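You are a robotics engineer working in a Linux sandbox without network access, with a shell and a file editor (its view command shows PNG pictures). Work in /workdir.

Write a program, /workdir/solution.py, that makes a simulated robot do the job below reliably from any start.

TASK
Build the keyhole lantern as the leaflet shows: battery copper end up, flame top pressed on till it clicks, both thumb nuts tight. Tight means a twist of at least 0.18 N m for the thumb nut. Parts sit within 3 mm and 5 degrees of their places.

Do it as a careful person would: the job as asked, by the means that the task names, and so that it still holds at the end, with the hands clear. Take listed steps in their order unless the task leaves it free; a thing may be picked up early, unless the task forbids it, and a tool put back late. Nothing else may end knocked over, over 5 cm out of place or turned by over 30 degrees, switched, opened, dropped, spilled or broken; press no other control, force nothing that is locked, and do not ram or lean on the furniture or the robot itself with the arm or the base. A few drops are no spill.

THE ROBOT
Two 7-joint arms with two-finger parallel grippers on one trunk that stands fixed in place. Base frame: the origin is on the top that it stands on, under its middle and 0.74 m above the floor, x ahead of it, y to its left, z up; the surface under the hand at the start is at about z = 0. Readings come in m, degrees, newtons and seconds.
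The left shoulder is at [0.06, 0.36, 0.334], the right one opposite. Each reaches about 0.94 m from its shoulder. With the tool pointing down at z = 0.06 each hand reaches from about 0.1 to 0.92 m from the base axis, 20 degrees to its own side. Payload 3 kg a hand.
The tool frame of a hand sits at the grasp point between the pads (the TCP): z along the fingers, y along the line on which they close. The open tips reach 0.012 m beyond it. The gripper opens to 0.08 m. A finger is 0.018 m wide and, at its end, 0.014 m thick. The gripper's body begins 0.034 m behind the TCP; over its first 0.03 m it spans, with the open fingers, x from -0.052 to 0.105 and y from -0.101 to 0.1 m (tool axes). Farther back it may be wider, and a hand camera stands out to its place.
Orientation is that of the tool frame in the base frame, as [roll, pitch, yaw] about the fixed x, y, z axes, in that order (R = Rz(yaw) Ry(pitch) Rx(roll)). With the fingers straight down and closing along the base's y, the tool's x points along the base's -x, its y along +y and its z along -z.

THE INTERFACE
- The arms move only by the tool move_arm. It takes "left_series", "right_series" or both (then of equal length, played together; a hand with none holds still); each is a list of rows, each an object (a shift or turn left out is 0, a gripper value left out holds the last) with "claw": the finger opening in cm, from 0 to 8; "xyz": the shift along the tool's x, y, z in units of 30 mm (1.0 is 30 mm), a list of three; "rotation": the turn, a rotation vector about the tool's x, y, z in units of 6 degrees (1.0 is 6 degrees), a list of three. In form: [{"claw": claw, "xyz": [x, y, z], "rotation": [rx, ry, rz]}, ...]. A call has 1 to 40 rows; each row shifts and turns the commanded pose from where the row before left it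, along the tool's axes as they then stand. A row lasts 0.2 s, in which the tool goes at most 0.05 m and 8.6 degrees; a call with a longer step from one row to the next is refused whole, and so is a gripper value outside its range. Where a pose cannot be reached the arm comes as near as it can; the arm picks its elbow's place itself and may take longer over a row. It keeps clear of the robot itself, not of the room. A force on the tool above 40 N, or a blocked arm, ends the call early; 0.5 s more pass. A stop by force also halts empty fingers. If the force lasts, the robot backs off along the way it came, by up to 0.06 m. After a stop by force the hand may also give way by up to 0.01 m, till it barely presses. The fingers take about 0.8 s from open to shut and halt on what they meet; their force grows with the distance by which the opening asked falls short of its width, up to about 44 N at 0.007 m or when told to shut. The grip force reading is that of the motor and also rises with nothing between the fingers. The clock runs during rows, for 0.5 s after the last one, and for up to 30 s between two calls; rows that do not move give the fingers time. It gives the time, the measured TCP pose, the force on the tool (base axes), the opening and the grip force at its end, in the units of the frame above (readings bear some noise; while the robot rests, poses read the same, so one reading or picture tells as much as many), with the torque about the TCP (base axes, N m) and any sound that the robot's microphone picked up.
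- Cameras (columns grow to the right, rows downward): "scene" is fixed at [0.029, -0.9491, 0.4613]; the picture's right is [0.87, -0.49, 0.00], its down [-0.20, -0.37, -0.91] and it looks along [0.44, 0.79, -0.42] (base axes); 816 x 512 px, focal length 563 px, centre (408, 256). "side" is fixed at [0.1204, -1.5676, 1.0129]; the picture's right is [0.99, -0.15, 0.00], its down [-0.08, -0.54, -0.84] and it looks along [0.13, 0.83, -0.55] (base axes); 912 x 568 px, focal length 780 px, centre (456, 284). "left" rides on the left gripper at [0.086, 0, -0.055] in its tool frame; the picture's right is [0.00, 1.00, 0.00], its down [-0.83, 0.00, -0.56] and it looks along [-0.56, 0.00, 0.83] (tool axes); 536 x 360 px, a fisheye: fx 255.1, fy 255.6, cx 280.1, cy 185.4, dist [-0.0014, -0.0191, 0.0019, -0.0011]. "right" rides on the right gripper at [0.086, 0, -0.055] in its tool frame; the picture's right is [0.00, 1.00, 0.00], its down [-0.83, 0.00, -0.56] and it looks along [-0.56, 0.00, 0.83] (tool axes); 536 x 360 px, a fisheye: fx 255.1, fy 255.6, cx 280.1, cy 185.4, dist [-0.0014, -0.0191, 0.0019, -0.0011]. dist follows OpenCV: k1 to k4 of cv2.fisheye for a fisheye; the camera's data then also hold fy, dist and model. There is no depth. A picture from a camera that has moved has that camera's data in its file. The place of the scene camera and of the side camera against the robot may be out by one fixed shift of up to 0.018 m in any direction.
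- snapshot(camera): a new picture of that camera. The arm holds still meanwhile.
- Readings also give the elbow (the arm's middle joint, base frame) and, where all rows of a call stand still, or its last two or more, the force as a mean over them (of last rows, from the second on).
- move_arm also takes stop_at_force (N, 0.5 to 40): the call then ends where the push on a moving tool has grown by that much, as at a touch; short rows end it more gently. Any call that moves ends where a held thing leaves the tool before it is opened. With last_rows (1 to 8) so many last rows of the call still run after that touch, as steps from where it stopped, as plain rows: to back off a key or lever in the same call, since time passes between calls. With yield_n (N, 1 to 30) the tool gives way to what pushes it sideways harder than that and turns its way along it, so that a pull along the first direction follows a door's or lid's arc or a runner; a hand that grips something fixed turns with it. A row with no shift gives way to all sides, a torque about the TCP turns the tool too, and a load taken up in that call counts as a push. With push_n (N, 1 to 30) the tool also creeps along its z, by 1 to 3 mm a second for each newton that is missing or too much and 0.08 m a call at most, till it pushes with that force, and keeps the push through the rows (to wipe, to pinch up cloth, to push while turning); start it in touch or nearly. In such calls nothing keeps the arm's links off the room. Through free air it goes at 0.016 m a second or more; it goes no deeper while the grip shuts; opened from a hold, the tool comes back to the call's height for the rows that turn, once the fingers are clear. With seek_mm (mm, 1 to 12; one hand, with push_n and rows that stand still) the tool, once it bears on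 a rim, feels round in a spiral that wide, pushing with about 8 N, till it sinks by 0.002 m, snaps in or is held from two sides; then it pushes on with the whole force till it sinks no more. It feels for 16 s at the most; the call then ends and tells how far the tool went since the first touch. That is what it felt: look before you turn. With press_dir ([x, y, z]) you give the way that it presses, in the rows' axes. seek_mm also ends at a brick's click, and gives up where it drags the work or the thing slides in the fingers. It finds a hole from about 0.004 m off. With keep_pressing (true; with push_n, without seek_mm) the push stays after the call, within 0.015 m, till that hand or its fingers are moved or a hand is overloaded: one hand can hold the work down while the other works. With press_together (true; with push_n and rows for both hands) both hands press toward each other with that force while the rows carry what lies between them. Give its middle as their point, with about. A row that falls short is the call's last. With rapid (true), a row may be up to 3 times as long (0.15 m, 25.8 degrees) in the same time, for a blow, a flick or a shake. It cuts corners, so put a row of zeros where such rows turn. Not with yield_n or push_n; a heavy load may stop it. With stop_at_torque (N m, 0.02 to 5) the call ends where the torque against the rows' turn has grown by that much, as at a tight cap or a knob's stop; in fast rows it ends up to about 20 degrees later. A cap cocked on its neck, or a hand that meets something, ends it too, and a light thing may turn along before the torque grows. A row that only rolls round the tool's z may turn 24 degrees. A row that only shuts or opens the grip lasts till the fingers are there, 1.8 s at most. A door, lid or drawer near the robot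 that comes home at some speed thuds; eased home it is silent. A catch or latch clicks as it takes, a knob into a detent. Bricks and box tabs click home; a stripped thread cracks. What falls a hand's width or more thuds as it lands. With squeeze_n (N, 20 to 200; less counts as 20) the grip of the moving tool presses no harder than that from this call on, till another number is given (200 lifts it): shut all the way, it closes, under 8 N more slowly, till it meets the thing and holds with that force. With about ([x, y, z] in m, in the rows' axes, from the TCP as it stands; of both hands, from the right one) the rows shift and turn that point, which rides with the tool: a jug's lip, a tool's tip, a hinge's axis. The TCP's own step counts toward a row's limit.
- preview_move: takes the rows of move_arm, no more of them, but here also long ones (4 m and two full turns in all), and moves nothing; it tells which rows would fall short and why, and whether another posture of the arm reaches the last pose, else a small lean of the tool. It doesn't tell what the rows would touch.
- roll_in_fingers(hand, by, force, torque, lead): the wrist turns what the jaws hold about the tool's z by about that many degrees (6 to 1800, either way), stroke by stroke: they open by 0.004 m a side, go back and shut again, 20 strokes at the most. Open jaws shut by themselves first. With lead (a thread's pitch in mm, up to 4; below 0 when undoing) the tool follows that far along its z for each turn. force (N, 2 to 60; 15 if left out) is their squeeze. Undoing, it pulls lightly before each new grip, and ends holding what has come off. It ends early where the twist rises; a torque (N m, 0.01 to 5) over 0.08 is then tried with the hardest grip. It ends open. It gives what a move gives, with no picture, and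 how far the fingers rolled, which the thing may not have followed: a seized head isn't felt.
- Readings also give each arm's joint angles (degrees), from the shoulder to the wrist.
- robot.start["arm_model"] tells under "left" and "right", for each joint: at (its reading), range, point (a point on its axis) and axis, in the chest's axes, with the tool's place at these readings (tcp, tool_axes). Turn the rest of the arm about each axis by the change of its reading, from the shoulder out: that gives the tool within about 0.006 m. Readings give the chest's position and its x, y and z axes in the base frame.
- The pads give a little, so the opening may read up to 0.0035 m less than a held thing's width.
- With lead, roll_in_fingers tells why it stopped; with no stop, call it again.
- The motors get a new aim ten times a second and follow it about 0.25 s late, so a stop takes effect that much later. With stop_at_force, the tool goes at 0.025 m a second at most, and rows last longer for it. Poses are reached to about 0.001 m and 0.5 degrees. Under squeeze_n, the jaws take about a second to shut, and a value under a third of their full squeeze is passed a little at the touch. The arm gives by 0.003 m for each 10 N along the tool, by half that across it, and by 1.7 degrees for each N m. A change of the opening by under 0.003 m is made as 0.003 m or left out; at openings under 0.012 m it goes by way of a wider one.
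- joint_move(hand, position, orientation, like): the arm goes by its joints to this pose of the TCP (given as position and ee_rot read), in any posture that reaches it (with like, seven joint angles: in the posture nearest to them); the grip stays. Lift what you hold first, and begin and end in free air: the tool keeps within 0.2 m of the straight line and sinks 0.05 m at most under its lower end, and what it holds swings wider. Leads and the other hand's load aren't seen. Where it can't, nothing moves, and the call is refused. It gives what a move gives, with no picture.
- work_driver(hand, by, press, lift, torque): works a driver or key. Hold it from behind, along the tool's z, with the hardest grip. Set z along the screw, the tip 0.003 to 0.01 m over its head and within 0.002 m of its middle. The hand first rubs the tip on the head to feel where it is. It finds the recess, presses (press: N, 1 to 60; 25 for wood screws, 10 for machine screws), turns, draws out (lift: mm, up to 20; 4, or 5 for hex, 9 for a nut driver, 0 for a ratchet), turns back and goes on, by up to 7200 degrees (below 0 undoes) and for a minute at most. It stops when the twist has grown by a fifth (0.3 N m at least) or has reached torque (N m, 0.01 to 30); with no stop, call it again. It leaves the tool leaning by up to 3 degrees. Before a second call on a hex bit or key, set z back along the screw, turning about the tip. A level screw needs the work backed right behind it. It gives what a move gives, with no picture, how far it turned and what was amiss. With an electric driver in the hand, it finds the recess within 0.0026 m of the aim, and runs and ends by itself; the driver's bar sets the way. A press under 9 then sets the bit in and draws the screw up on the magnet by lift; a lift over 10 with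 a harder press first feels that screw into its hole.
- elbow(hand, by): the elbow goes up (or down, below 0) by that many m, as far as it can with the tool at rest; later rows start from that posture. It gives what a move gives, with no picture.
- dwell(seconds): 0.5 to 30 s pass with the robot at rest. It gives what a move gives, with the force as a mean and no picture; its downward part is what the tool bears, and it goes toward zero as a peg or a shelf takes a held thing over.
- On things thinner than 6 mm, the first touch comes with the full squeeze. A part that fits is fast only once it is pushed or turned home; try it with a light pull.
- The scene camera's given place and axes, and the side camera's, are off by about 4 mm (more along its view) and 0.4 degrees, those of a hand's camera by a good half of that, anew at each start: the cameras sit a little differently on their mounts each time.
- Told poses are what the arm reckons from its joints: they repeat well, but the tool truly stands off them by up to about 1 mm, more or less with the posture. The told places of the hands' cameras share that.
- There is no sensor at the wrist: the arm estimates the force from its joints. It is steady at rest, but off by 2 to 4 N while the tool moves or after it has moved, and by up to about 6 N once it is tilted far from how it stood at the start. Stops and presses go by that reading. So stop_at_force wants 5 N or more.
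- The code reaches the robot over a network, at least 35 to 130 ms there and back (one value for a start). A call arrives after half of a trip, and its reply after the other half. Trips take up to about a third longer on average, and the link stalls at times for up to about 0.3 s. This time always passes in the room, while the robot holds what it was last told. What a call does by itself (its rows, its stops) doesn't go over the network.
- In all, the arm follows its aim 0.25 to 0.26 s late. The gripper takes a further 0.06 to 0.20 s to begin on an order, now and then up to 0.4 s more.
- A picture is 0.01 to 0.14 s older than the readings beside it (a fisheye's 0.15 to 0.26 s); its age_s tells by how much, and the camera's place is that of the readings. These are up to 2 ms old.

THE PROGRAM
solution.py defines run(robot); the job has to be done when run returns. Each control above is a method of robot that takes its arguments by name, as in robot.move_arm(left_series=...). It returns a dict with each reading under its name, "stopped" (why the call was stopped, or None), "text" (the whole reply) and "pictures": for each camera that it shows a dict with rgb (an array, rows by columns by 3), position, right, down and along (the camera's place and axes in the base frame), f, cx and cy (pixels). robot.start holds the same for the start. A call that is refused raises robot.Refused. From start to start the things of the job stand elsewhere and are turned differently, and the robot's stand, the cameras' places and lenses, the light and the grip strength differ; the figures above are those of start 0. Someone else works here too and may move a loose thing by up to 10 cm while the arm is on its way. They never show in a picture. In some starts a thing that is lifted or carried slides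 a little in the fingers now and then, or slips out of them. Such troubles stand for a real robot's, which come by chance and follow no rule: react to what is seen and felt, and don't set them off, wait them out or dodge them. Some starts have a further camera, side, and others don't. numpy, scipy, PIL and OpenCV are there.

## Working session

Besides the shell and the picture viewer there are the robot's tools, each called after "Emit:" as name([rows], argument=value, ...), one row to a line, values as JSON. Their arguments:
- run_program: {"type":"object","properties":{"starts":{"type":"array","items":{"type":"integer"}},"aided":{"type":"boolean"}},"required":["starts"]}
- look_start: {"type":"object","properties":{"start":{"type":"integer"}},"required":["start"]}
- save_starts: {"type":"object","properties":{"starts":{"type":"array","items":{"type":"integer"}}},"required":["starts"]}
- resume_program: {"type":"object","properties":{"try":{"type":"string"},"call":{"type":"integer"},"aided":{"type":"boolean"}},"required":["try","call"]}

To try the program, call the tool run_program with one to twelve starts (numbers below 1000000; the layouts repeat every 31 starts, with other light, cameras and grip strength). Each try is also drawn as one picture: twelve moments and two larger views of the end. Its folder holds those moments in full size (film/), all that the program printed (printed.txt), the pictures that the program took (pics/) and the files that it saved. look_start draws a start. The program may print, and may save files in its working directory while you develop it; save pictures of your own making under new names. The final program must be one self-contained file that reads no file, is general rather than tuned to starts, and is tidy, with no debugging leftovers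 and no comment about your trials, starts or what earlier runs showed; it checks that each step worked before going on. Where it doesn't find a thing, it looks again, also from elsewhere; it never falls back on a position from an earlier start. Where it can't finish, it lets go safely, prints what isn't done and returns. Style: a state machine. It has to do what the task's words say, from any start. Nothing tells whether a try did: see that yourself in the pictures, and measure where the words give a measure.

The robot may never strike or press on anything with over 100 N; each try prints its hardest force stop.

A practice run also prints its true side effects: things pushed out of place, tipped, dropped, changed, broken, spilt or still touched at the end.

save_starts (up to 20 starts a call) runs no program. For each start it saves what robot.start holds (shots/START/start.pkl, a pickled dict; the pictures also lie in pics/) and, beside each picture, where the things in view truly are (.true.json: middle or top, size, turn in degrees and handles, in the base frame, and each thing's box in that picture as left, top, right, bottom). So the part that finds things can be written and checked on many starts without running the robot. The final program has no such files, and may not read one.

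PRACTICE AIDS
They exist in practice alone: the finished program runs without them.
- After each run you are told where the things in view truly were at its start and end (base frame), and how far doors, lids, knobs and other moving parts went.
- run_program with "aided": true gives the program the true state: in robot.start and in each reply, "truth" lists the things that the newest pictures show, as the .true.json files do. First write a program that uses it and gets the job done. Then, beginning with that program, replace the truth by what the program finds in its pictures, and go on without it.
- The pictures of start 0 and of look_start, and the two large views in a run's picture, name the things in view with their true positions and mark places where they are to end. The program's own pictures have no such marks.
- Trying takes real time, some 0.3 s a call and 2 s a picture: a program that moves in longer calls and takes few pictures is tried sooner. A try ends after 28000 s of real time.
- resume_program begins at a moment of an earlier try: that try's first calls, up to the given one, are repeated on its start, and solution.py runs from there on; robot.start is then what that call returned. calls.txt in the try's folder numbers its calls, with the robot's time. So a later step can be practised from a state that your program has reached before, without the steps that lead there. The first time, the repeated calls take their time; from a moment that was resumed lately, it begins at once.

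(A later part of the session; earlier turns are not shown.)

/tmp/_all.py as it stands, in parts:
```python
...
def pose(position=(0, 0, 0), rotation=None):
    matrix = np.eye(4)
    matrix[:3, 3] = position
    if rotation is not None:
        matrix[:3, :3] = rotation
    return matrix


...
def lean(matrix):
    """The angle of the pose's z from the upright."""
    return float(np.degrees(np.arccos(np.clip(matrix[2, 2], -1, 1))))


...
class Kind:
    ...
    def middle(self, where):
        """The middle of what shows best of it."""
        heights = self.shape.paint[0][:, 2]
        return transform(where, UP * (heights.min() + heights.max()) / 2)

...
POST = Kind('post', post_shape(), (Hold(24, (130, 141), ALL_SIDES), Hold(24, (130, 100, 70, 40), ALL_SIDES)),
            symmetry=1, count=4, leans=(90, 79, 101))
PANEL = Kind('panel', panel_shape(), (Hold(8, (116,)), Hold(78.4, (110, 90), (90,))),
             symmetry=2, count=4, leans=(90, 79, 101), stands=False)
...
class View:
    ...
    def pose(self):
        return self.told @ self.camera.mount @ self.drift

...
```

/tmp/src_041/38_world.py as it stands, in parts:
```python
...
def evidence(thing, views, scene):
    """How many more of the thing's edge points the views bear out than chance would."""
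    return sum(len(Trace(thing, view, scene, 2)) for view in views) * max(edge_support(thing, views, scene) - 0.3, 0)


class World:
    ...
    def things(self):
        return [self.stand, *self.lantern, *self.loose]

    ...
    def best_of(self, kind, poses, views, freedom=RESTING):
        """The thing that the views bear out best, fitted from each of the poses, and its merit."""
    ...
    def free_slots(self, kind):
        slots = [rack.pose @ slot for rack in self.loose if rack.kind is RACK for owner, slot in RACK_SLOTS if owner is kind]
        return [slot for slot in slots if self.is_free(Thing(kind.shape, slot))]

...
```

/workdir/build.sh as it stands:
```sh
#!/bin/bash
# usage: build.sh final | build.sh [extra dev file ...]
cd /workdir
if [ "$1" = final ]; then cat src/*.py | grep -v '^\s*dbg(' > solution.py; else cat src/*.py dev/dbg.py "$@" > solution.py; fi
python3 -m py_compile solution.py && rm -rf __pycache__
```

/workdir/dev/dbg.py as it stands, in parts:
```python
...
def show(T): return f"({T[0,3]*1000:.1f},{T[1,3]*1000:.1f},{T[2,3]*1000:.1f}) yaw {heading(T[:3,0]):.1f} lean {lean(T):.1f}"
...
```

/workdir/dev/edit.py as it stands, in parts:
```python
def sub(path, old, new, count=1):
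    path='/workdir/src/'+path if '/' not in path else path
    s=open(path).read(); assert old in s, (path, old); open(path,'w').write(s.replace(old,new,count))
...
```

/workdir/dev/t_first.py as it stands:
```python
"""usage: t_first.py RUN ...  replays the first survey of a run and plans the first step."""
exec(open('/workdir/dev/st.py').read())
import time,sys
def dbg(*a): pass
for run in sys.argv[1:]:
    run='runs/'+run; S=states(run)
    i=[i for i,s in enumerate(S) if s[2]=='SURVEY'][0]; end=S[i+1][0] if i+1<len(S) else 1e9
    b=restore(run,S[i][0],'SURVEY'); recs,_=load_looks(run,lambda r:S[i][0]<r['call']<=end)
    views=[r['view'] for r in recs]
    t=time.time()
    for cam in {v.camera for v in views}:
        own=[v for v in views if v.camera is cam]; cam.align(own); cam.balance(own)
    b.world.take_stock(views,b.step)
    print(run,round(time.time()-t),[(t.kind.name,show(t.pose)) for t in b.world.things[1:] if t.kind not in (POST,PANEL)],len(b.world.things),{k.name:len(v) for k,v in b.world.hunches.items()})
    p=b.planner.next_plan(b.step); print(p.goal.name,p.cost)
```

```bash
cd /workdir && sed -i "s/^def dbg(\*a): pass/def dbg(*a):\n    if a[0]=='search' and os.environ.get('V'): print('  ',*a)/; s/^import time,sys/import time,sys,os/" dev/t_first.py && V=1 timeout 500 python3 dev/t_first.py 041_start18 041_start22 041_start25 | grep search; diff /tmp/src_037/38_world.py src/38_world.py | grep -A22 "def search" | head -60; cat src/20_shapes.py
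```

```text
   search roof 0.4 None
   search roof 0.79 (397.6,-272.0,-0.3) yaw 6.9 lean 0.0
   search tray 0.4 None
   search tray 0.83 (169.6,152.9,-0.0) yaw 99.0 lean 0.0
   search handle 0.4 None
   search handle 0.76 (384.7,-41.7,0.3) yaw 105.5 lean 0.0
   search amber tube 0.4 None
   search amber tube 0.86 (576.1,-358.2,0.1) yaw 0.0 lean 0.0
   search dish 0.4 None
   search dish 0.65 (324.3,-427.9,-0.2) yaw -0.0 lean 0.0
   search dish 0.65 (324.3,-427.9,-0.2) yaw -0.0 lean 0.0
   search dish 0.82 (324.5,-428.4,15.1) yaw 180.0 lean 180.0
   search block 0.4 None
   search block 0.89 (241.3,-406.1,-0.3) yaw 9.2 lean 0.0
   search candle body 0.4 None
   search candle body 0.8 (368.5,-521.3,-0.1) yaw -0.0 lean 0.0
   search flame top 0.4 None
   search flame top 0.72 (139.1,-482.2,-0.2) yaw -0.0 lean 0.0
   search thumb nut 0.4 None
   search thumb nut 0.84 (417.4,-428.8,-0.1) yaw -0.0 lean 0.0
   search thumb nut 0.4 None
   search thumb nut 0.76 (105.0,-200.5,-0.2) yaw -0.0 lean 0.0
   search battery 0.4 None
   search battery 0.72 (261.8,-257.5,0.2) yaw 0.0 lean 0.0
   search roof 0.4 None
   search roof 0.7 (390.2,-141.0,-0.7) yaw 60.1 lean 0.0
   search tray 0.4 None
   search tray 0.81 (244.3,458.5,0.2) yaw 89.8 lean 0.0
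   search handle 0.4 None
   search handle 0.76 (408.5,238.8,0.1) yaw 86.5 lean 0.0
   search amber tube 0.4 None
   search amber tube 0.76 (431.4,60.4,0.3) yaw 0.0 lean 0.0
   search dish 0.4 None
   search dish 0.6 (215.0,61.6,-0.4) yaw -0.0 lean 0.0
   search dish 0.6 (215.0,61.6,-0.4) yaw -0.0 lean 0.0
   search dish 0.75 (214.6,61.4,15.2) yaw 180.0 lean 180.0
   search block 0.4 None
   search block 0.88 (225.1,-104.2,-0.6) yaw 0.1 lean 0.0
   search candle body 0.4 None
   search candle body 0.73 (112.5,-195.3,-0.2) yaw -0.0 lean 0.0
   search flame top 0.4 None
   search flame top 0.71 (131.2,-91.4,-0.4) yaw -0.0 lean 0.0
   search thumb nut 0.4 None
   search thumb nut 0.74 (291.2,25.2,-0.4) yaw -0.0 lean 0.0
   search thumb nut 0.4 None
   search thumb nut 0.71 (117.7,100.6,-0.4) yaw -0.0 lean 0.0
   search battery 0.4 None
   search battery 0.71 (73.1,77.4,0.1) yaw 0.0 lean 0.0
   search roof 0.4 None
   search roof 0.75 (472.1,-393.3,-0.2) yaw 112.7 lean 0.0
   search tray 0.4 None
   search tray 0.78 (231.0,174.6,-0.1) yaw 98.7 lean 0.0
   search handle 0.4 None
   search handle 0.71 (464.0,14.8,0.2) yaw 109.7 lean 0.0
   search amber tube 0.4 None
   search amber tube 0.72 (191.7,-392.7,0.1) yaw 0.0 lean 0.0
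   search dish 0.4 None
   search dish 0.58 (137.2,-223.1,-0.3) yaw -0.0 lean 0.0
   search dish 0.58 (137.2,-223.1,-0.3) yaw -0.0 lean 0.0
   search dish 0.74 (136.6,-223.6,15.0) yaw 180.0 lean 180.0
   search block 0.4 None
   search block 0.82 (300.1,-385.5,-0.3) yaw 9.0 lean 0.0
   search candle body 0.4 None
   search candle body 0.74 (254.1,-215.6,0.2) yaw 0.0 lean 0.0
   search flame top 0.4 None
   search flame top 0.72 (361.5,-211.2,-0.3) yaw -0.0 lean 0.0
   search thumb nut 0.4 None
   search thumb nut 0.76 (284.3,-470.1,-0.2) yaw -0.0 lean 0.0
   search thumb nut 0.4 None
   search thumb nut 0.61 (494.0,-112.6,-0.2) yaw -0.0 lean 0.0
   search thumb nut 0.61 (494.0,-112.6,-0.2) yaw -0.0 lean 0.0
   search thumb nut 0.61 (494.0,-112.6,-0.2) yaw -0.0 lean 0.0
   search battery 0.4 None
   search battery 0.64 (530.4,-239.2,0.0) yaw 0.0 lean 0.0
   search battery 0.64 (530.4,-239.2,0.0) yaw 0.0 lean 0.0
   search battery 0.64 (530.4,-239.2,0.0) yaw 0.0 lean 0.0
<     def search(self, kind, overhead, step):
<         """Looks for one more thing of the kind: in the rack, at the step's seat, standing on the bench, or else fallen."""
---
>     def rivals(self, thing):
>         """The poses that the thing's may have been mistaken for."""
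>         kind, place = thing.kind, thing.kind.middle(thing.pose)
>         if kind in (POST, PANEL) and not thing.fallen:
>             return [thing.pose @ stance for stance in kind.tipped([0])[1:]]
>         spot = shift(*place[:2], self.ground(place)) @ turn('z', heading(thing.pose[:3, 2]))
>         return [spot @ turn('z', yaw) @ kind.lying(stance) for stance in kind.stances for yaw in kind.yaws(stance, 180 if kind.symmetry else 20)]
> 
>     def examine(self, thing, views):
>         """Like refit, for close views, which may also show that the thing lies in another stance."""
>         score, before = self.refit(thing, views), raised(thing.pose, 1.0)
>         scene = [other for other in self.things if other is not thing]
>         end_on = abs(unit(views[-1].pose[:3, 3] - thing.kind.middle(thing.pose)) @ thing.pose[:3, 2]) > 0.9
>         bar = (1.03 if thing.kind.symmetry else 2 if end_on else 1.15) * evidence(thing, views, scene)
>         while np.linalg.norm(thing.kind.middle(thing.pose) - thing.kind.middle(before)) > 3 * MM:
>             before = thing.pose
>             for other in [replace(thing, pose=where) for where in self.rivals(thing)]:
>                 fit([other], views, scene, [resting(other, spread((5, 5, 0.3), (0.05, 0.05, 10)))], (8, 4, 2))
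>                 if evidence(other, views, scene) > bar and merit(other, views, scene) > self.SURE:
>                     dbg('   stance', round(bar), round(evidence(other, views, scene)), show(other.pose))
--
>     def search(self, kind, overhead, step):
>         """Looks for one more thing of the kind: in the rack, at the step's seat, standing, fallen, or on another thing."""
>         slots = [where for slot in self.free_slots(kind) for where in (slot, *leanings(slot))]
103,109c161,171
<         best, bar = None, self.SURE
<         for poses in (slots, *(self.candidates(kind, stances, overhead) for stances in ([np.eye(4)] * kind.stands, kind.fallen))):
<             thing, score = self.best_of(kind, poses, overhead.views)
<             dbg('search', kind.name, round(score, 2), thing and show(thing.pose))
<             if score > bar:
<                 best, bar = thing, score
<             if score > self.CERTAIN:
---
>         upright, *fallen = kind.stances
>         tops = self.tops.values() if kind.holds else ()
>         stages = ((slots, self.CERTAIN), (self.candidates(kind, [upright], overhead), self.CERTAIN),
>                   (self.candidates(kind, [upright], overhead, tops), self.CERTAIN if kind.count < 4 else self.SURE),
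>                   (self.candidates(kind, fallen, overhead), self.PLAIN), (self.candidates(kind, fallen, overhead, tops), 0))
>         found = [(None, self.SURE)]
>         for poses, enough in stages:
>             found = sorted(found + [self.best_of(kind, [where], overhead.views) for where in poses], key=lambda pair: -pair[1])
>             best, score = found[0]
>             dbg('search', kind.name, round(score, 2), best and show(best.pose))
>             if score > enough:


# ---------------------------------------------------------------- the hand and the kit

OPEN = 0.08
LENS_CIRCLE = 1.04
FINGER_SOLIDS = 8
SIDES = (-1, 1)


@cache
def jaws_shape(opening):
    """The fingers and the palm, which are all that a hand's camera sees of its own hand."""
    inner = opening / MM / 2
    sections = ((18, 0, 14.5, (-7, 12)), (20, 4, 18, (-11.5, -7)), (20, 5, 21, (-16, -11.5)), (21, 8, 26.5, (-34, -16)))
    fingers = [box(width, (side * (inner + near), side * (inner + far)), z)
               for side in (-1, 1) for width, near, far, z in sections]
    shape = Shape(*fingers, box(48, 204, (-62, -34)))
    lines = ((9, (1, 9.25), (14.1, 9.25)), (9, (9.2, -3), (9.2, 8)), (9, (14.1, -3), (14.1, 8)),
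             (10.5, (13.7, -6), (25.05, -22.7)), (10.5, (25.05, -23), (25.05, -29)))
    for side, (x, *ends) in itertools.product(SIDES, lines):
        shape.path([(x, side * (inner + y), z) for y, z in ends])
    return shape


@cache
def hand_shape(opening):
    camera = [box((28, 78), 14, (-102, -66)), box((74, 113), 32, (-86, -57)), box((86, 105), 32, (-57, -49))]
    return Shape(*jaws_shape(opening).solids, *camera, box(62, 204, (-122, -62)), box((-53, -28), 32, (-84, -46)),
                 drum(92, (-290, -105)), box(56, 184, (-158, -112)))


def tip_height(tool):
    return transform(tool, [(side * 9 * MM, 0, 12 * MM) for side in SIDES])[:, 2].min()


DECK, ROD_X, ROD_TOP, SOCKET = 22.0, 78.0, 178.0, 47.0


def stand_shape():
    """The column between the arms, and the arms' feet."""
    column = [drum(100, (0, 46)), box(50, 50, (46, 90)), box((-90, 77), 52, (88, 115)), box((-30, 48), 32, (115, 170)),
              box((-75, 15), 32, (170, 260)), box((-135, -25), 32, (260, 400))]
    feet = [solid for y in (-360, 360) for solid in (
        drum(140, (0, 80), x=60, y=y), drum(122, (80, 300), x=60, y=y), box((-95, 50), (y - 95, y + 95), (0, 100)))]
    return Shape(*column, *feet)


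def bench_shape():
    """The wall and the bench top, about the middle of the leaflet's lower edge."""
    shape = Shape(box((194, 400), 3000, (-100, 1500)))
    shape.path([(0, -210.5, 1), (0, 210.5, 1), (147, 210.5, 266.5), (147, -210.5, 266.5)], closed=True)
    for side in SIDES:
        shape.path([(194, side * 280, 0), (194, side * 560, 0)]).path([(-250, side * 638, 0), (100, side * 638, 0)])
    return shape


def base_shape():
    rods = [drum(5.5, (DECK, ROD_TOP), x=side * ROD_X) for side in SIDES]
    cleats = [box((i * 62, i * 108), (j * 38, j * 83), (0, 10)) for i in SIDES for j in SIDES]
    shape = Shape(box(190, 140, (0, DECK), 'red wood'), *rods, *cleats).rectangle(190, 140, DECK).circle(60.5, DECK)
    for side in SIDES:
        shape.barrel(5.5, (DECK, 150), x=side * ROD_X).barrel(6, (162, ROD_TOP), x=side * ROD_X)
        shape.circle(6, ROD_TOP - 0.5, x=side * ROD_X)
        for end in SIDES:
            shape.rectangle(18.6, 18.6, DECK, side * SOCKET, end * SOCKET)
    return shape


def dish_shape():
    shape = Shape(drum(59, (0, 4), 'steel'), drum(59, (4, 9.9), 'steel', bore=37), drum(59, (9.9, 15), bore=53))
    for diameter, z in ((59, 0.5), (59, 15), (55, 15), (52.8, 9.9), (38.6, 9.9), (36.6, 4)):
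        shape.circle(diameter, z)
    return shape.barrel(59, (0, 15))


def body_shape():
    shape = Shape(drum(36, (0, 4), 'wax'), drum(36, (4, 41.6), 'wax', bore=15))
    return shape.circle(36.2, 0.5).circle(36.3, 41.6).circle(16.8, 41.6).barrel(36.2, (0, 42))


def battery_shape():
    shape = Shape(drum(14, (0, 33.5), 'black'), drum(14, (33.5, 48.6), 'copper'), drum(5, (48.6, 50.4)))
    return shape.circle(14, 0.3).circle(14, 33.6).circle(14, 48.6).circle(5.1, 50.4).barrel(14, (0, 49))


def flame_shape():
    shape = Shape(drum(36, (0, 14), 'wax', bore=15), drum(36, (14, 20), 'wax'), drum(5, (20, 34), 'amber'), drum(2, (34, 40)))
    shape.circle(36.2, 0.3).circle(15, 0).circle(36.3, 19.8).barrel(36.2, (0, 19))
    return shape.barrel((6.7, 10.8), (21.5, 25.6)).barrel((10.8, 8.5), (25.6, 32)).barrel((8.5, 2.7), (32, 39.5))


def tube_shape():
    shape = Shape(drum(51.2, (0, 97.7), 'amber', bore=45)).barrel(51.3, (0, 98))
    return shape.circle(51.3, 0.3).circle(45, 0).circle(51.3, 97.7).circle(45, 97.7)


def post_shape():
    """Its grooves face +x and +y, and a tenon takes up its lowest 14 mm."""
    face, wall, bottom, length = 11.8, 4.3, 6.9, (14, 144.2)
    section = [(-face, -face), (face, -face), (face, -wall), (bottom, -wall), (bottom, wall), (face, wall),
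               (face, face), (wall, face), (wall, bottom), (-wall, bottom), (-wall, face), (-face, face)]
    blocks = (((-face, bottom),) * 2, ((0, face), (-face, -wall)), ((-face, -wall), (0, face)), ((wall, face),) * 2)
    shape = Shape(*(box(x, y, length, 'dark wood') for x, y in blocks), box(18, 18, (0, 14)))
    for z in length:
        shape.path([(x, y, z) for x, y in section], closed=True)
    for x, y in section:
        if max(abs(x), abs(y)) == face:
            shape.path([(x, y, z) for z in length])
    return shape


def panel_shape():
    half = [(39.2, 2), (39.2, 128.1), (32.1, 128.1), (21.1, 118.1)]
    profile = half + [(-x, z) for x, z in reversed(half)]
    shape = Shape(box(78.4, 7.4, (0, 36), 'pale wood'), box(78.4, 7.4, (90, 118), 'pale wood'), box(78.4, 7.4, (36, 90)),
                  *(box((side * 32, side * 39.2), 7.4, (118, 128)) for side in SIDES))
    for side in SIDES:
        shape.path([(x, side * 3.7, z) for x, z in profile], closed=True)
    for x, z in profile:
        shape.path([(x, -3.7, z), (x, 0, z), (x, 3.7, z)])
    return shape


def roof_shape():
    shape = Shape(box(189.8, 139.2, (0, 12.4), 'red wood'), box(44, 44, (12, 26)), box(38, 38, (26, 29)))
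    shape.rectangle(189.8, 139.2, 0).rectangle(189.8, 139.2, 12.4).rectangle(44, 44, 12.4).rectangle(44, 44, 26)
    return shape.circle(7, 12.4, x=-ROD_X).circle(7, 12.4, x=ROD_X)


def handle_shape():
    foot, toe = 7.5, 91.4
    shape = Shape(box(80, 22, (42, 52.3), 'tan wood'), box(74, 16, (52, 54))).rectangle(80.4, 21.8, 52.3)
    for side in SIDES:
        shape.solids += [box((side * 30.3, side * toe), 22, (0, foot), 'tan wood'), box((side * 30.3, side * 40), 22, (foot, 42))]
        shape.circle(7.6, foot, x=side * 78.4).path([(-30, side * 11, 42), (30, side * 11, 42)])
        for z in (0, foot):
            shape.path([(side * 40, -11, z), (side * toe, -11, z), (side * toe, 11, z), (side * 40, 11, z)])
        for z in (foot, 41.7):
            shape.path([(side * 40, -11, z), (side * 40, 11, z)])
        for x, y in itertools.product((side * 30.3, side * 40), (-11, 11)):
            shape.path([(x, y, foot), (x, y, 42)])
    return shape


def nut_shape():
    shape = Shape(drum(15.3, (0, 7), bore=6), drum(25.5, (7, 16.3), 'brass', bore=6)).barrel(25.85, (7, 16)).barrel(15.5, (0, 7))
    return shape.circle(23.8, 17.1).circle(6.1, 17.1).circle(25.6, 7).circle(15.5, 0).circle(6.1, 0)


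def rack_shape():
    return Shape(box(220, 160, (0, 25.6), 'grey wood')).rectangle(220, 160, 25.6).rectangle(220, 160, 0)


def tray_shape():
    shape = Shape(box(160, 104, (0, 3), 'red'))
    for side in SIDES:
        shape.solids += [box(177, (side * 54, side * 60.5), (3, 30)), box((side * 82, side * 88.5), 121, (3, 30))]
        shape.path([(-70, side * 60.5, 30), (70, side * 60.5, 30)]).path([(side * 88.5, -45, 30), (side * 88.5, 45, 30)])
    return shape


def block_shape():
    return Shape(box(40, 40, (0, 20), 'grey wood')).rectangle(40, 40, 20).rectangle(40, 40, 0).circle(14.5, 20)
```

```bash
cd /workdir && cat src/30_vision.py src/35_search.py
```

```text
# ---------------------------------------------------------------- pictures

# Each colour as log(red / green), log(blue / green) and log(green), against the bench top: means, then spreads.
COLOURS = {
    'amber': ((0.58, -0.65, -0.2), (0.2, 0.45, 0.7)),
    'black': ((0.04, -0.03, -1.15), (0.12, 0.11, 0.5)),
    'brass': ((0.35, -0.76, -0.1), (0.105, 0.36, 0.85)),
    'copper': ((0.49, -0.42, -0.35), (0.14, 0.25, 0.8)),
    'dark wood': ((0.47, -0.25, -0.85), (0.09, 0.1, 0.6)),
    'grey wood': ((0.28, -0.15, -0.2), (0.05, 0.07, 0.55)),
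    'pale wood': ((0.28, -0.24, 0.1), (0.055, 0.1, 0.6)),
    'red': ((0.71, 0.0, -0.3), (0.15, 0.08, 0.5)),
    'red wood': ((0.41, -0.11, -0.2), (0.08, 0.07, 0.5)),
    'steel': ((0.12, 0.1, 0.3), (0.05, 0.075, 0.7)),
    'tan wood': ((0.37, -0.25, 0.0), (0.07, 0.085, 0.55)),
    'wax': ((0.16, -0.05, 0.25), (0.055, 0.075, 0.65)),
}


def tint(rgb):
    red, green, blue = np.moveaxis(np.log(np.maximum(rgb, 0) + 4), -1, 0)
    return np.stack([red - green, blue - green, green], axis=-1)


def likeness(tints, colour):
    mean, deviation = np.array(COLOURS[colour], np.float32)
    return 1 / (1 + (np.square((tints - mean) / deviation).sum(axis=-1) / 6) ** 3)


def told_pose(picture):
    axes = np.array([picture['right'], picture['down'], picture['along']], float).T
    return pose(picture['position'], Rotation.from_matrix(axes).as_matrix())


class Camera:
    """What is learnt of a camera: where it truly sits against its told place, and how it shows the bench top."""

    def __init__(self):
        self.mount = np.eye(4)
        self.bench_tint = np.zeros(3, np.float32)

    def align(self, views):
        """Finds the mount from where the pictures show the fingers."""
        found = []
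        for offset in itertools.product((-2, 0, 2), (-2, 0, 2), (-4, 0, 4)):
            self.mount = np.eye(4)
            unknown = Unknown(self, 'mount', MOUNTING)
            unknown.move(np.array([*offset, 0, 0, 0]) * MM)
            fit([], views, [], [unknown], (6, 3, 2), fingers=True)
            found.append((sum(edge_support(view.hand, [view], []) for view in views), self.mount))
        self.mount = max(found, key=lambda pair: pair[0])[1]

    def balance(self, views):
        spots = np.array(list(itertools.product(np.arange(0.1, 0.5, 0.01), np.arange(-0.5, 0.5, 0.01), [0.0])))
        tints = np.vstack([tint(view.sample(view.rgb, view.project(spots[view.sees(spots, [])]))) for view in views])
        self.bench_tint = np.median(tints[tints[:, 0] < np.percentile(tints[:, 0], 50)], axis=0)


class View:
    """One picture, with what is needed to find edges and colours in it."""

    def __init__(self, picture, camera, tool=None, opening=OPEN):
        self.told = told_pose(picture)
        self.camera = camera
        self.tool = tool
        self.hand = None if tool is None else Thing(jaws_shape(round(opening, 4)), tool)
        self.drift = np.eye(4)
        self.focal = np.array([picture['f'], picture.get('fy', picture['f'])])
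        self.centre = np.array([picture['cx'], picture['cy']])
        self.lens = np.array(picture['dist']) if picture.get('model') == 'fisheye' else None
        self.rgb = np.asarray(picture['rgb'], np.float32)
        mixing = np.array([[0.35, 0.45, 0.2], [0.8, -0.8, 0.0], [0.25, 0.25, -0.5]], np.float32)
        self.smooth = cv2.GaussianBlur(self.rgb @ mixing.T, (0, 0), 0.7)
        self.slopes = [cv2.Scharr(self.smooth, -1, dx, 1 - dx, scale=1 / 32) for dx in (1, 0)]
        self.light = cv2.GaussianBlur(self.smooth[..., 0], (0, 0), 2.0)
        self.grain = float(np.median(np.linalg.norm(self.slopes[0], axis=2)[self.light > 15]))

    @property
    def pose(self):
        return self.told @ self.camera.mount @ self.drift

    def project(self, points):
        local = transform(inverse(self.pose), points)
        if self.lens is None:
            return local[..., :2] / np.maximum(local[..., 2:], 1e-6) * self.focal + self.centre
        radius = np.hypot(local[..., 0], local[..., 1]) + 1e-12
        angle = np.arctan2(radius, local[..., 2])
        bent = angle * np.polyval([*self.lens[::-1], 1.0], np.minimum(angle, 1.5) ** 2)
        return local[..., :2] * (bent / radius)[..., None] * self.focal + self.centre

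    def inside(self, pixels, border=4):
        height, width = self.light.shape
        within = np.all((pixels > border) & (pixels < [width - border, height - border]), axis=-1)
        if self.lens is not None:
            within &= np.linalg.norm((pixels - self.centre) / self.focal, axis=-1) < LENS_CIRCLE
        return within

    def sees(self, points, things, own=None):
        """Which of the points lie in the picture and are hidden neither by the things nor by the hand."""
        eye = self.pose[:3, 3]
        seen = self.inside(self.project(points))
        for thing in [*things, self.hand]:
            if thing is not None and seen.any():
                grown = -0.25 * MM if thing is own else 1.0 * MM if thing is self.hand else 0.0
                seen[seen] = ~thing.hides(eye, points[seen], grown)
        return seen

    @staticmethod
    def sample(image, pixels, how=cv2.INTER_LINEAR):
        flat = pixels.reshape(-1, 2).astype(np.float32)
        padded = np.pad(flat, ((0, -len(flat) % 512), (0, 0))).reshape(-1, 512, 2)
        values = cv2.remap(image, padded, None, how, borderMode=cv2.BORDER_REPLICATE)
        return values.reshape(-1, *image.shape[2:])[:len(flat)].reshape(*pixels.shape[:-1], *image.shape[2:])

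    def contrast(self, pixels, normals):
        """How plainly an edge runs through the pixels, square to the normals; 1 is just plain."""
        across, down = (self.sample(slope, pixels, cv2.INTER_CUBIC) for slope in self.slopes)
        step = np.linalg.norm(across * normals[..., :1] + down * normals[..., 1:], axis=-1)
        slant = np.linalg.norm(down * normals[..., :1] - across * normals[..., 1:], axis=-1)
        return np.sqrt(np.maximum(step ** 2 - slant ** 2, 0))

    def tints(self, pixels):
        return tint(self.sample(self.rgb, pixels)) - self.camera.bench_tint

    def plain(self, pixels):
        return 1.5 * self.grain + 0.015 * self.sample(self.light, pixels)


# ---------------------------------------------------------------- fitting shapes to edges

class Trace:
    """The edges of one thing in one view, each with the picture's edges that lie near it."""

    def __init__(self, thing, view, scene, reach):
        self.thing, self.view = thing, view
        eye = view.pose[:3, 3]
        outline = thing.shape.outline(transform(inverse(thing.pose), eye))
        points = transform(thing.pose, outline[:, :3])
        tangents = outline[:, 3:] @ thing.pose[:3, :3].T
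        others = [other for other in scene if other is not thing]
        self.shown = view.sees(points, [thing, *others], own=thing)
        self.shown &= np.abs((unit(points - eye) * tangents).sum(axis=1)) < 0.975
        self.local = outline[self.shown, :3]
        if not len(self):
            return
        self.pixels = view.project(points[self.shown])
        along = unit(view.project(points[self.shown] + MM * tangents[self.shown]) - self.pixels)
        self.normals = along[:, ::-1] * [1, -1]
        steps = np.arange(-reach - 1, reach + 1.1, 0.5)
        line = self.pixels[:, None] + steps[None, :, None] * self.normals[:, None]
        profile = np.mean([view.contrast(line + side * along[:, None], self.normals[:, None])
                           for side in (-1, 0, 1)], axis=0) / view.plain(self.pixels)[:, None]
        before, peak, after = profile[:, :-2], profile[:, 1:-1], profile[:, 2:]
        bend = np.minimum(before - 2 * peak + after, -1e-6)
        self.places = steps[1:-1] + np.clip(0.25 * (before - after) / bend, -0.25, 0.25)
        self.strengths = np.where((peak >= before) & (peak > after) & (peak > 0.7), peak, 0)

    def __len__(self):
        return len(self.local)

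    def misses(self, width):
        """Each point's distance in pixels from its likeliest edge, and the trust that edge earns."""
        points = transform(self.thing.pose, self.local)
        moved = ((self.view.project(points) - self.pixels) * self.normals).sum(axis=1)
        apart = self.places - moved[:, None]
        best = np.argmax(self.strengths ** 0.7 * np.exp(-0.5 * (apart / width) ** 2), axis=1)
        rows = np.arange(len(best))
        strength = self.strengths[rows, best] ** 2
        return apart[rows, best], strength / (strength + 2.0)

    def leverage(self, frame):
        """Pixels that each point moves across its edge for a twist of the thing in the given frame."""
        points = transform(self.thing.pose, self.local)
        here = self.view.project(points)
        slope = np.stack([((self.view.project(points + 1e-5 * axis) - here) * self.normals).sum(axis=1) / 1e-5
                          for axis in frame[:3, :3].T], axis=1)
        return np.hstack([slope, np.cross(transform(inverse(frame), points), slope)])


def spread(millimetres, degrees):
    """How far a pose may be off: along and about its three axes."""
    return np.concatenate([np.ones(3) * millimetres * MM, np.radians(np.ones(3) * degrees)])


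MOUNTING = spread((1.2, 1.2, 2.4), 0.25)


@dataclass
class Unknown:
    """A pose to be fitted: an attribute of its owner, free by `spread` in the axes of `frame`."""
    owner: object
    attribute: str
    spread: np.ndarray
    frame: np.ndarray = field(default_factory=lambda: np.eye(4))

    def __post_init__(self):
        self.start = getattr(self.owner, self.attribute).copy()
        self.twist = np.zeros(6)

    def move(self, step):
        self.twist = self.twist + step
        setattr(self.owner, self.attribute, nudged(self.start @ self.frame, self.twist) @ inverse(self.frame))

    def leverage(self, trace):
        if self.owner is trace.thing:
            return trace.leverage(trace.thing.pose @ self.frame)
        if self.owner is trace.view or self.owner is trace.view.camera:
            return -trace.leverage(trace.view.pose)
        return np.zeros((len(trace), 6))


def fit(things, views, scene, unknowns, reaches=(6, 3, 2), fingers=False):
    """Moves the unknowns till the edges of the things, and of the fingers if asked, lie on the pictures' edges."""
    stiffness = np.concatenate([unknown.spread for unknown in unknowns]) ** -2
    for reach in reaches:
        traces = [trace for view in views for thing in [*things, *[view.hand] * fingers]
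                  if len(trace := Trace(thing, view, scene, reach))]
        if not traces:
            return
        levers = np.vstack([np.hstack([unknown.leverage(trace) for unknown in unknowns]) for trace in traces])
        for width in reach * np.array([0.8, 0.6, 0.45, 0.4]):
            misses, trust = np.hstack([trace.misses(width) for trace in traces])
            weights = trust / (1 + (misses / (0.6 * width)) ** 2) ** 2
            twists = np.concatenate([unknown.twist for unknown in unknowns])
            step = np.linalg.solve(levers.T @ (levers * weights[:, None]) + np.diag(stiffness),
                                   levers.T @ (weights * misses) - stiffness * twists)
            for unknown, part in zip(unknowns, step.reshape(-1, 6)):
                unknown.move(part)


def edge_support(thing, views, scene):
    """The share of the thing's edges in view that the pictures bear out; less where little of it is in view."""
    traces = [trace for view in views if len(trace := Trace(thing, view, scene, 2))]
    if not traces:
        return 0.0
    misses, trust = np.hstack([trace.misses(1.0) for trace in traces])
    enough = min(0.15 * len(views), 0.8) * len(thing.shape.edges)
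    return float(np.sum(trust * np.exp(-0.5 * (misses / 0.8) ** 2)) / max(len(trust), enough))


def grip_support(part, view, scene):
    """Like edge_support, with each edge counting by how far it would move if the part slid between the pads."""
    trace = Trace(part, view, scene, 2)
    if not len(trace):
        return 0.0
    misses, trust = trace.misses(1.0)
    weights = np.linalg.norm(trace.leverage(view.tool)[:, [0, 2, 4]] * [1, 1, 20], axis=1)
    return float(np.average(trust * np.exp(-0.5 * misses ** 2), weights=weights))


def seen_grip(shape, grip, view, scene):
    """How a held part lies in the fingers: as it did, unless the view plainly shows it slid down or swivelled."""
    pads = view.tool[:3, 1]
    frame = pose(view.tool[:3, 3], unit(np.array([np.cross(pads, UP), pads, UP - pads * pads[2]])).T)
    hold = inverse(frame) @ view.tool @ grip
    sliding = [(0, spread((0.1, 0.03, 2), 0.03), 0.08)]
    swivelling = [(tilt, spread((0.3, 0.03, 2), (0.03, 1, 0.03)), 0.2) for tilt in (0, -3, 3, -6, 6, -10, 10)]
    found = [(grip_support(Thing(shape, view.tool @ grip), view, scene), grip)]
    for down, (tilt, freedom, doubt) in itertools.product(range(-3, 19, 3), sliding + swivelling):
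        part = Thing(shape, frame @ shift(z=-down * MM) @ turn('y', tilt) @ hold)
        fit([part], [view], scene, [Unknown(part, 'pose', freedom, inverse(hold))], (5, 3, 2))
        change = np.abs(twist_between(frame, part.pose @ inverse(hold))) / spread((25, 25, 200), 100)
        found.append((grip_support(part, view, scene) - doubt - change.sum(), inverse(view.tool) @ part.pose))
    dbg('   held', round(found[0][0], 2), *[f'{s:.2f} {tw(inverse(frame) @ view.tool @ g @ inverse(hold))[::2]}' for s, g in sorted(found[1:], key=lambda p: -p[0])[:1]])
    return max(found, key=lambda pair: pair[0])[1]


def colour_support(thing, views, scene):
    """How well the pictures show the thing's colours where they should be."""
    local, names = thing.shape.paint
    points, scores = transform(thing.pose, local), []
    seen = [view.sees(points, [thing, *(other for other in scene if other is not thing)], own=thing) for view in views]
    for name in set(names):
        tints = np.vstack([view.tints(view.project(points[shown & (names == name)]))
                           for view, shown in zip(views, seen) if (shown & (names == name)).any()] or [np.zeros((0, 3))])
        if len(tints):
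            scores.append(likeness(tints, name).mean())
    return float(np.mean(scores)) if scores else 0.0


# ---------------------------------------------------------------- finding things anywhere on the bench

class Overhead:
    """The views laid over level planes, where an edge or a colour adds up only at its true height."""

    CELL, STEP, DIRECTIONS = 2.5 * MM, 4 * MM, 12

    def __init__(self, views):
        self.views = views
        self.xs, self.ys = np.arange(-32, 288) * self.CELL, np.arange(-288, 288) * self.CELL
        self.edges = {}

    def blend(self, level, measure):
        """The mean over the views of a measure of their pixels at one height; views from straight above count most."""
        coarse = [axis.reshape(-1, 4).mean(axis=1) for axis in (self.xs, self.ys)]
        points = np.stack(np.meshgrid(*coarse, indexing='ij'), axis=-1)
        points = np.dstack([points, np.full(points.shape[:2], level * self.STEP)])
        total, weights = 0, 1e-3
        for view in self.views:
            weight = view.sees(points, []) * np.maximum(unit(view.pose[:3, 3] - points)[..., 2], 0) ** 4
            weight, pixels = (cv2.resize(array.astype(np.float32), None, fx=4, fy=4) for array in (weight, view.project(points)))
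            total, weights = total + weight * measure(view, pixels), weights + weight
        return total / weights

    @staticmethod
    def doubled_slopes(view, pixels):
        """Each cell's edge as a complex number: twice the angle across it, and its plainness up to 1."""
        flat = view.sample(view.smooth, pixels)
        along_x, along_y = (cv2.Scharr(flat, -1, dy, 1 - dy, scale=1 / 32) for dy in (0, 1))
        doubled = np.square(along_x + 1j * along_y).sum(axis=2)
        return doubled / (np.abs(doubled) + (2 * view.grain + 0.03 * flat[..., 0]) ** 2)

    def response(self, level, cue):
        """How well each cell shows a colour, given by name, or an edge, given by the number of its direction."""
        if isinstance(cue, str):
            return self.blend(level, lambda view, pixels: likeness(view.tints(pixels), cue))
        if level not in self.edges:
            self.edges[level] = self.blend(level, self.doubled_slopes)
        along = -np.exp(-2j * np.pi * cue / self.DIRECTIONS)
        return cv2.dilate(np.maximum((self.edges[level] * along).real, 0).astype(np.float32), np.ones((2, 2), np.uint8))

    @staticmethod
    def top_view(thing):
        """A few of the level edges, and of the coloured points, that show from straight above."""
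        eye = np.array([0.001, 0.002, 50.0])
        outline = thing.shape.outline(transform(inverse(thing.pose), eye))
        points, tangents = transform(thing.pose, outline[:, :3]), outline[:, 3:] @ thing.pose[:3, :3].T
        shown = ~thing.hides(eye, points + UP * MM, 0.1 * MM) | ~thing.hides(eye, points + 4 * UP * MM, 0.1 * MM)
        shown &= (np.abs(tangents[:, 2]) < 0.8) & (outline[:, 2] < 0.16)
        edges = list(zip(points[shown], np.arctan2(tangents[shown, 1], tangents[shown, 0])))
        local, names = thing.shape.paint
        points = transform(thing.pose, local)
        shown = ~thing.hides(eye, points + UP * MM, 0.1 * MM)
        colours = list(zip(points[shown], names[shown].tolist()))
        return [[cues[i] for i in np.unique(np.linspace(0, len(cues), count, endpoint=False).astype(int))] if cues else []
                for cues, count in ((edges, 70), (colours, 25))]

    def places(self, thing, yaws, count, allowed):
        """The likeliest poses of a thing that rests as it does now, but shifted from the origin and turned."""
        edges, colours = self.top_view(thing)
        responses = {}

        def mean(cues, spin):
            total = np.zeros((len(self.xs), len(self.ys)), np.float32)
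            for point, cue in cues:
                if not isinstance(cue, str):
                    cue = round((cue + np.radians(heading(spin[:3, 0]))) / np.pi * self.DIRECTIONS) % self.DIRECTIONS
                key = round(point[2] / self.STEP), cue
                if key not in responses:
                    responses[key] = self.response(*key)
                offsets = np.round(transform(spin, point)[:2] / self.CELL).astype(int)
                here, there = (tuple(slice(max(n, 0), min(n, 0) or None) for n in sign * offsets) for sign in (-1, 1))
                total[here] += responses[key][there]
            return total / len(cues) if cues else 1.0

        best, best_yaw = np.zeros((2, len(self.xs), len(self.ys)), np.float32)
        for yaw in yaws:
            score = mean(edges, turn('z', yaw)) * mean(colours, turn('z', yaw))
            best_yaw[score > best] = yaw
            best = np.maximum(best, score)
        peaks = np.argwhere((best == ndimage.maximum_filter(best, 9)) & (best > 0.02))
        peaks = sorted(peaks, key=lambda peak: -best[tuple(peak)])
        poses = (shift(self.xs[row], self.ys[column]) @ turn('z', best_yaw[row, column]) @ thing.pose for row, column in peaks)
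        return list(itertools.islice(filter(allowed, poses), count))
```

```bash
cd /workdir && python3 - <<'E'
exec(open('dev/edit.py').read())
sub('38_world.py', """            found = sorted(found + [self.best_of(kind, [where], overhead.views) for where in poses], key=lambda pair: -pair[1])
""", """            finds = [self.best_of(kind, [where], views) for where in poses]
            found = sorted(found + [pair for pair in finds if pair[0] and not outdone(pair[0])], key=lambda pair: -pair[1])
""")
sub('38_world.py', """        slots = [where for slot in self.free_slots(kind)""", """        def outdone(thing):
            return any(evidence(other, views, self.things) > evidence(thing, views, self.things) for other, score in found
                       if score > self.SURE and np.linalg.norm(kind.middle(other.pose) - kind.middle(thing.pose)) < 0.01)

        views = overhead.views
        slots = [where for slot in self.free_slots(kind)""")
E
cat >> dev/t_first.py <<'E'
E
python3 - <<'E'
s=open('/workdir/dev/t_first.py').read()
s=s.replace("[(t.kind.name,show(t.pose)) for t in b.world.things[1:] if t.kind not in (POST,PANEL)]","[(t.kind.name,show(t.pose)) for t in b.world.things[1:] if lean(t.pose)>1 or (abs(t.pose[2,3])>0.002 and t.kind not in (POST,PANEL))]")
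open('/workdir/dev/t_first.py','w').write(s)
E
(timeout 560 python3 dev/t_first.py 041_start{18,19,20,22,23,24} > /tmp/a.txt &  timeout 560 python3 dev/t_first.py 041_start{25,26,27,28,29,30} > /tmp/b.txt; wait); cat /tmp/a.txt /tmp/b.txt
```

```text
runs/041_start18 20 [] 22 {}
dish 9.382157998314149
runs/041_start19 21 [] 22 {}
dish 5.3535954924492835
runs/041_start20 24 [] 22 {}
dish 10.524652765958216
runs/041_start22 19 [] 22 {}
dish 5.530453095670874
runs/041_start23 34 [] 22 {}
dish 7.400417957155334
runs/041_start24 19 [] 22 {}
dish 4.901161943258607
runs/041_start25 26 [] 22 {}
dish 9.691356951597147
runs/041_start26 20 [] 22 {}
dish 5.399964421968665
runs/041_start27 21 [] 22 {}
dish 5.2052852249543236
runs/041_start28 28 [] 22 {}
dish 18.141427399193912
runs/041_start29 25 [] 22 {}
dish 9.557894515920983
runs/041_start30 27 [] 22 {'dish': 4}
dish 5.249491238117393
```

```bash
cd /workdir && bash build.sh && rm -rf /tmp/src_041 && cp -r src /tmp/src_042; df -h /workdir | tail -1
```

```text
/dev/vda        252G  4.8G   77G   6% /
```

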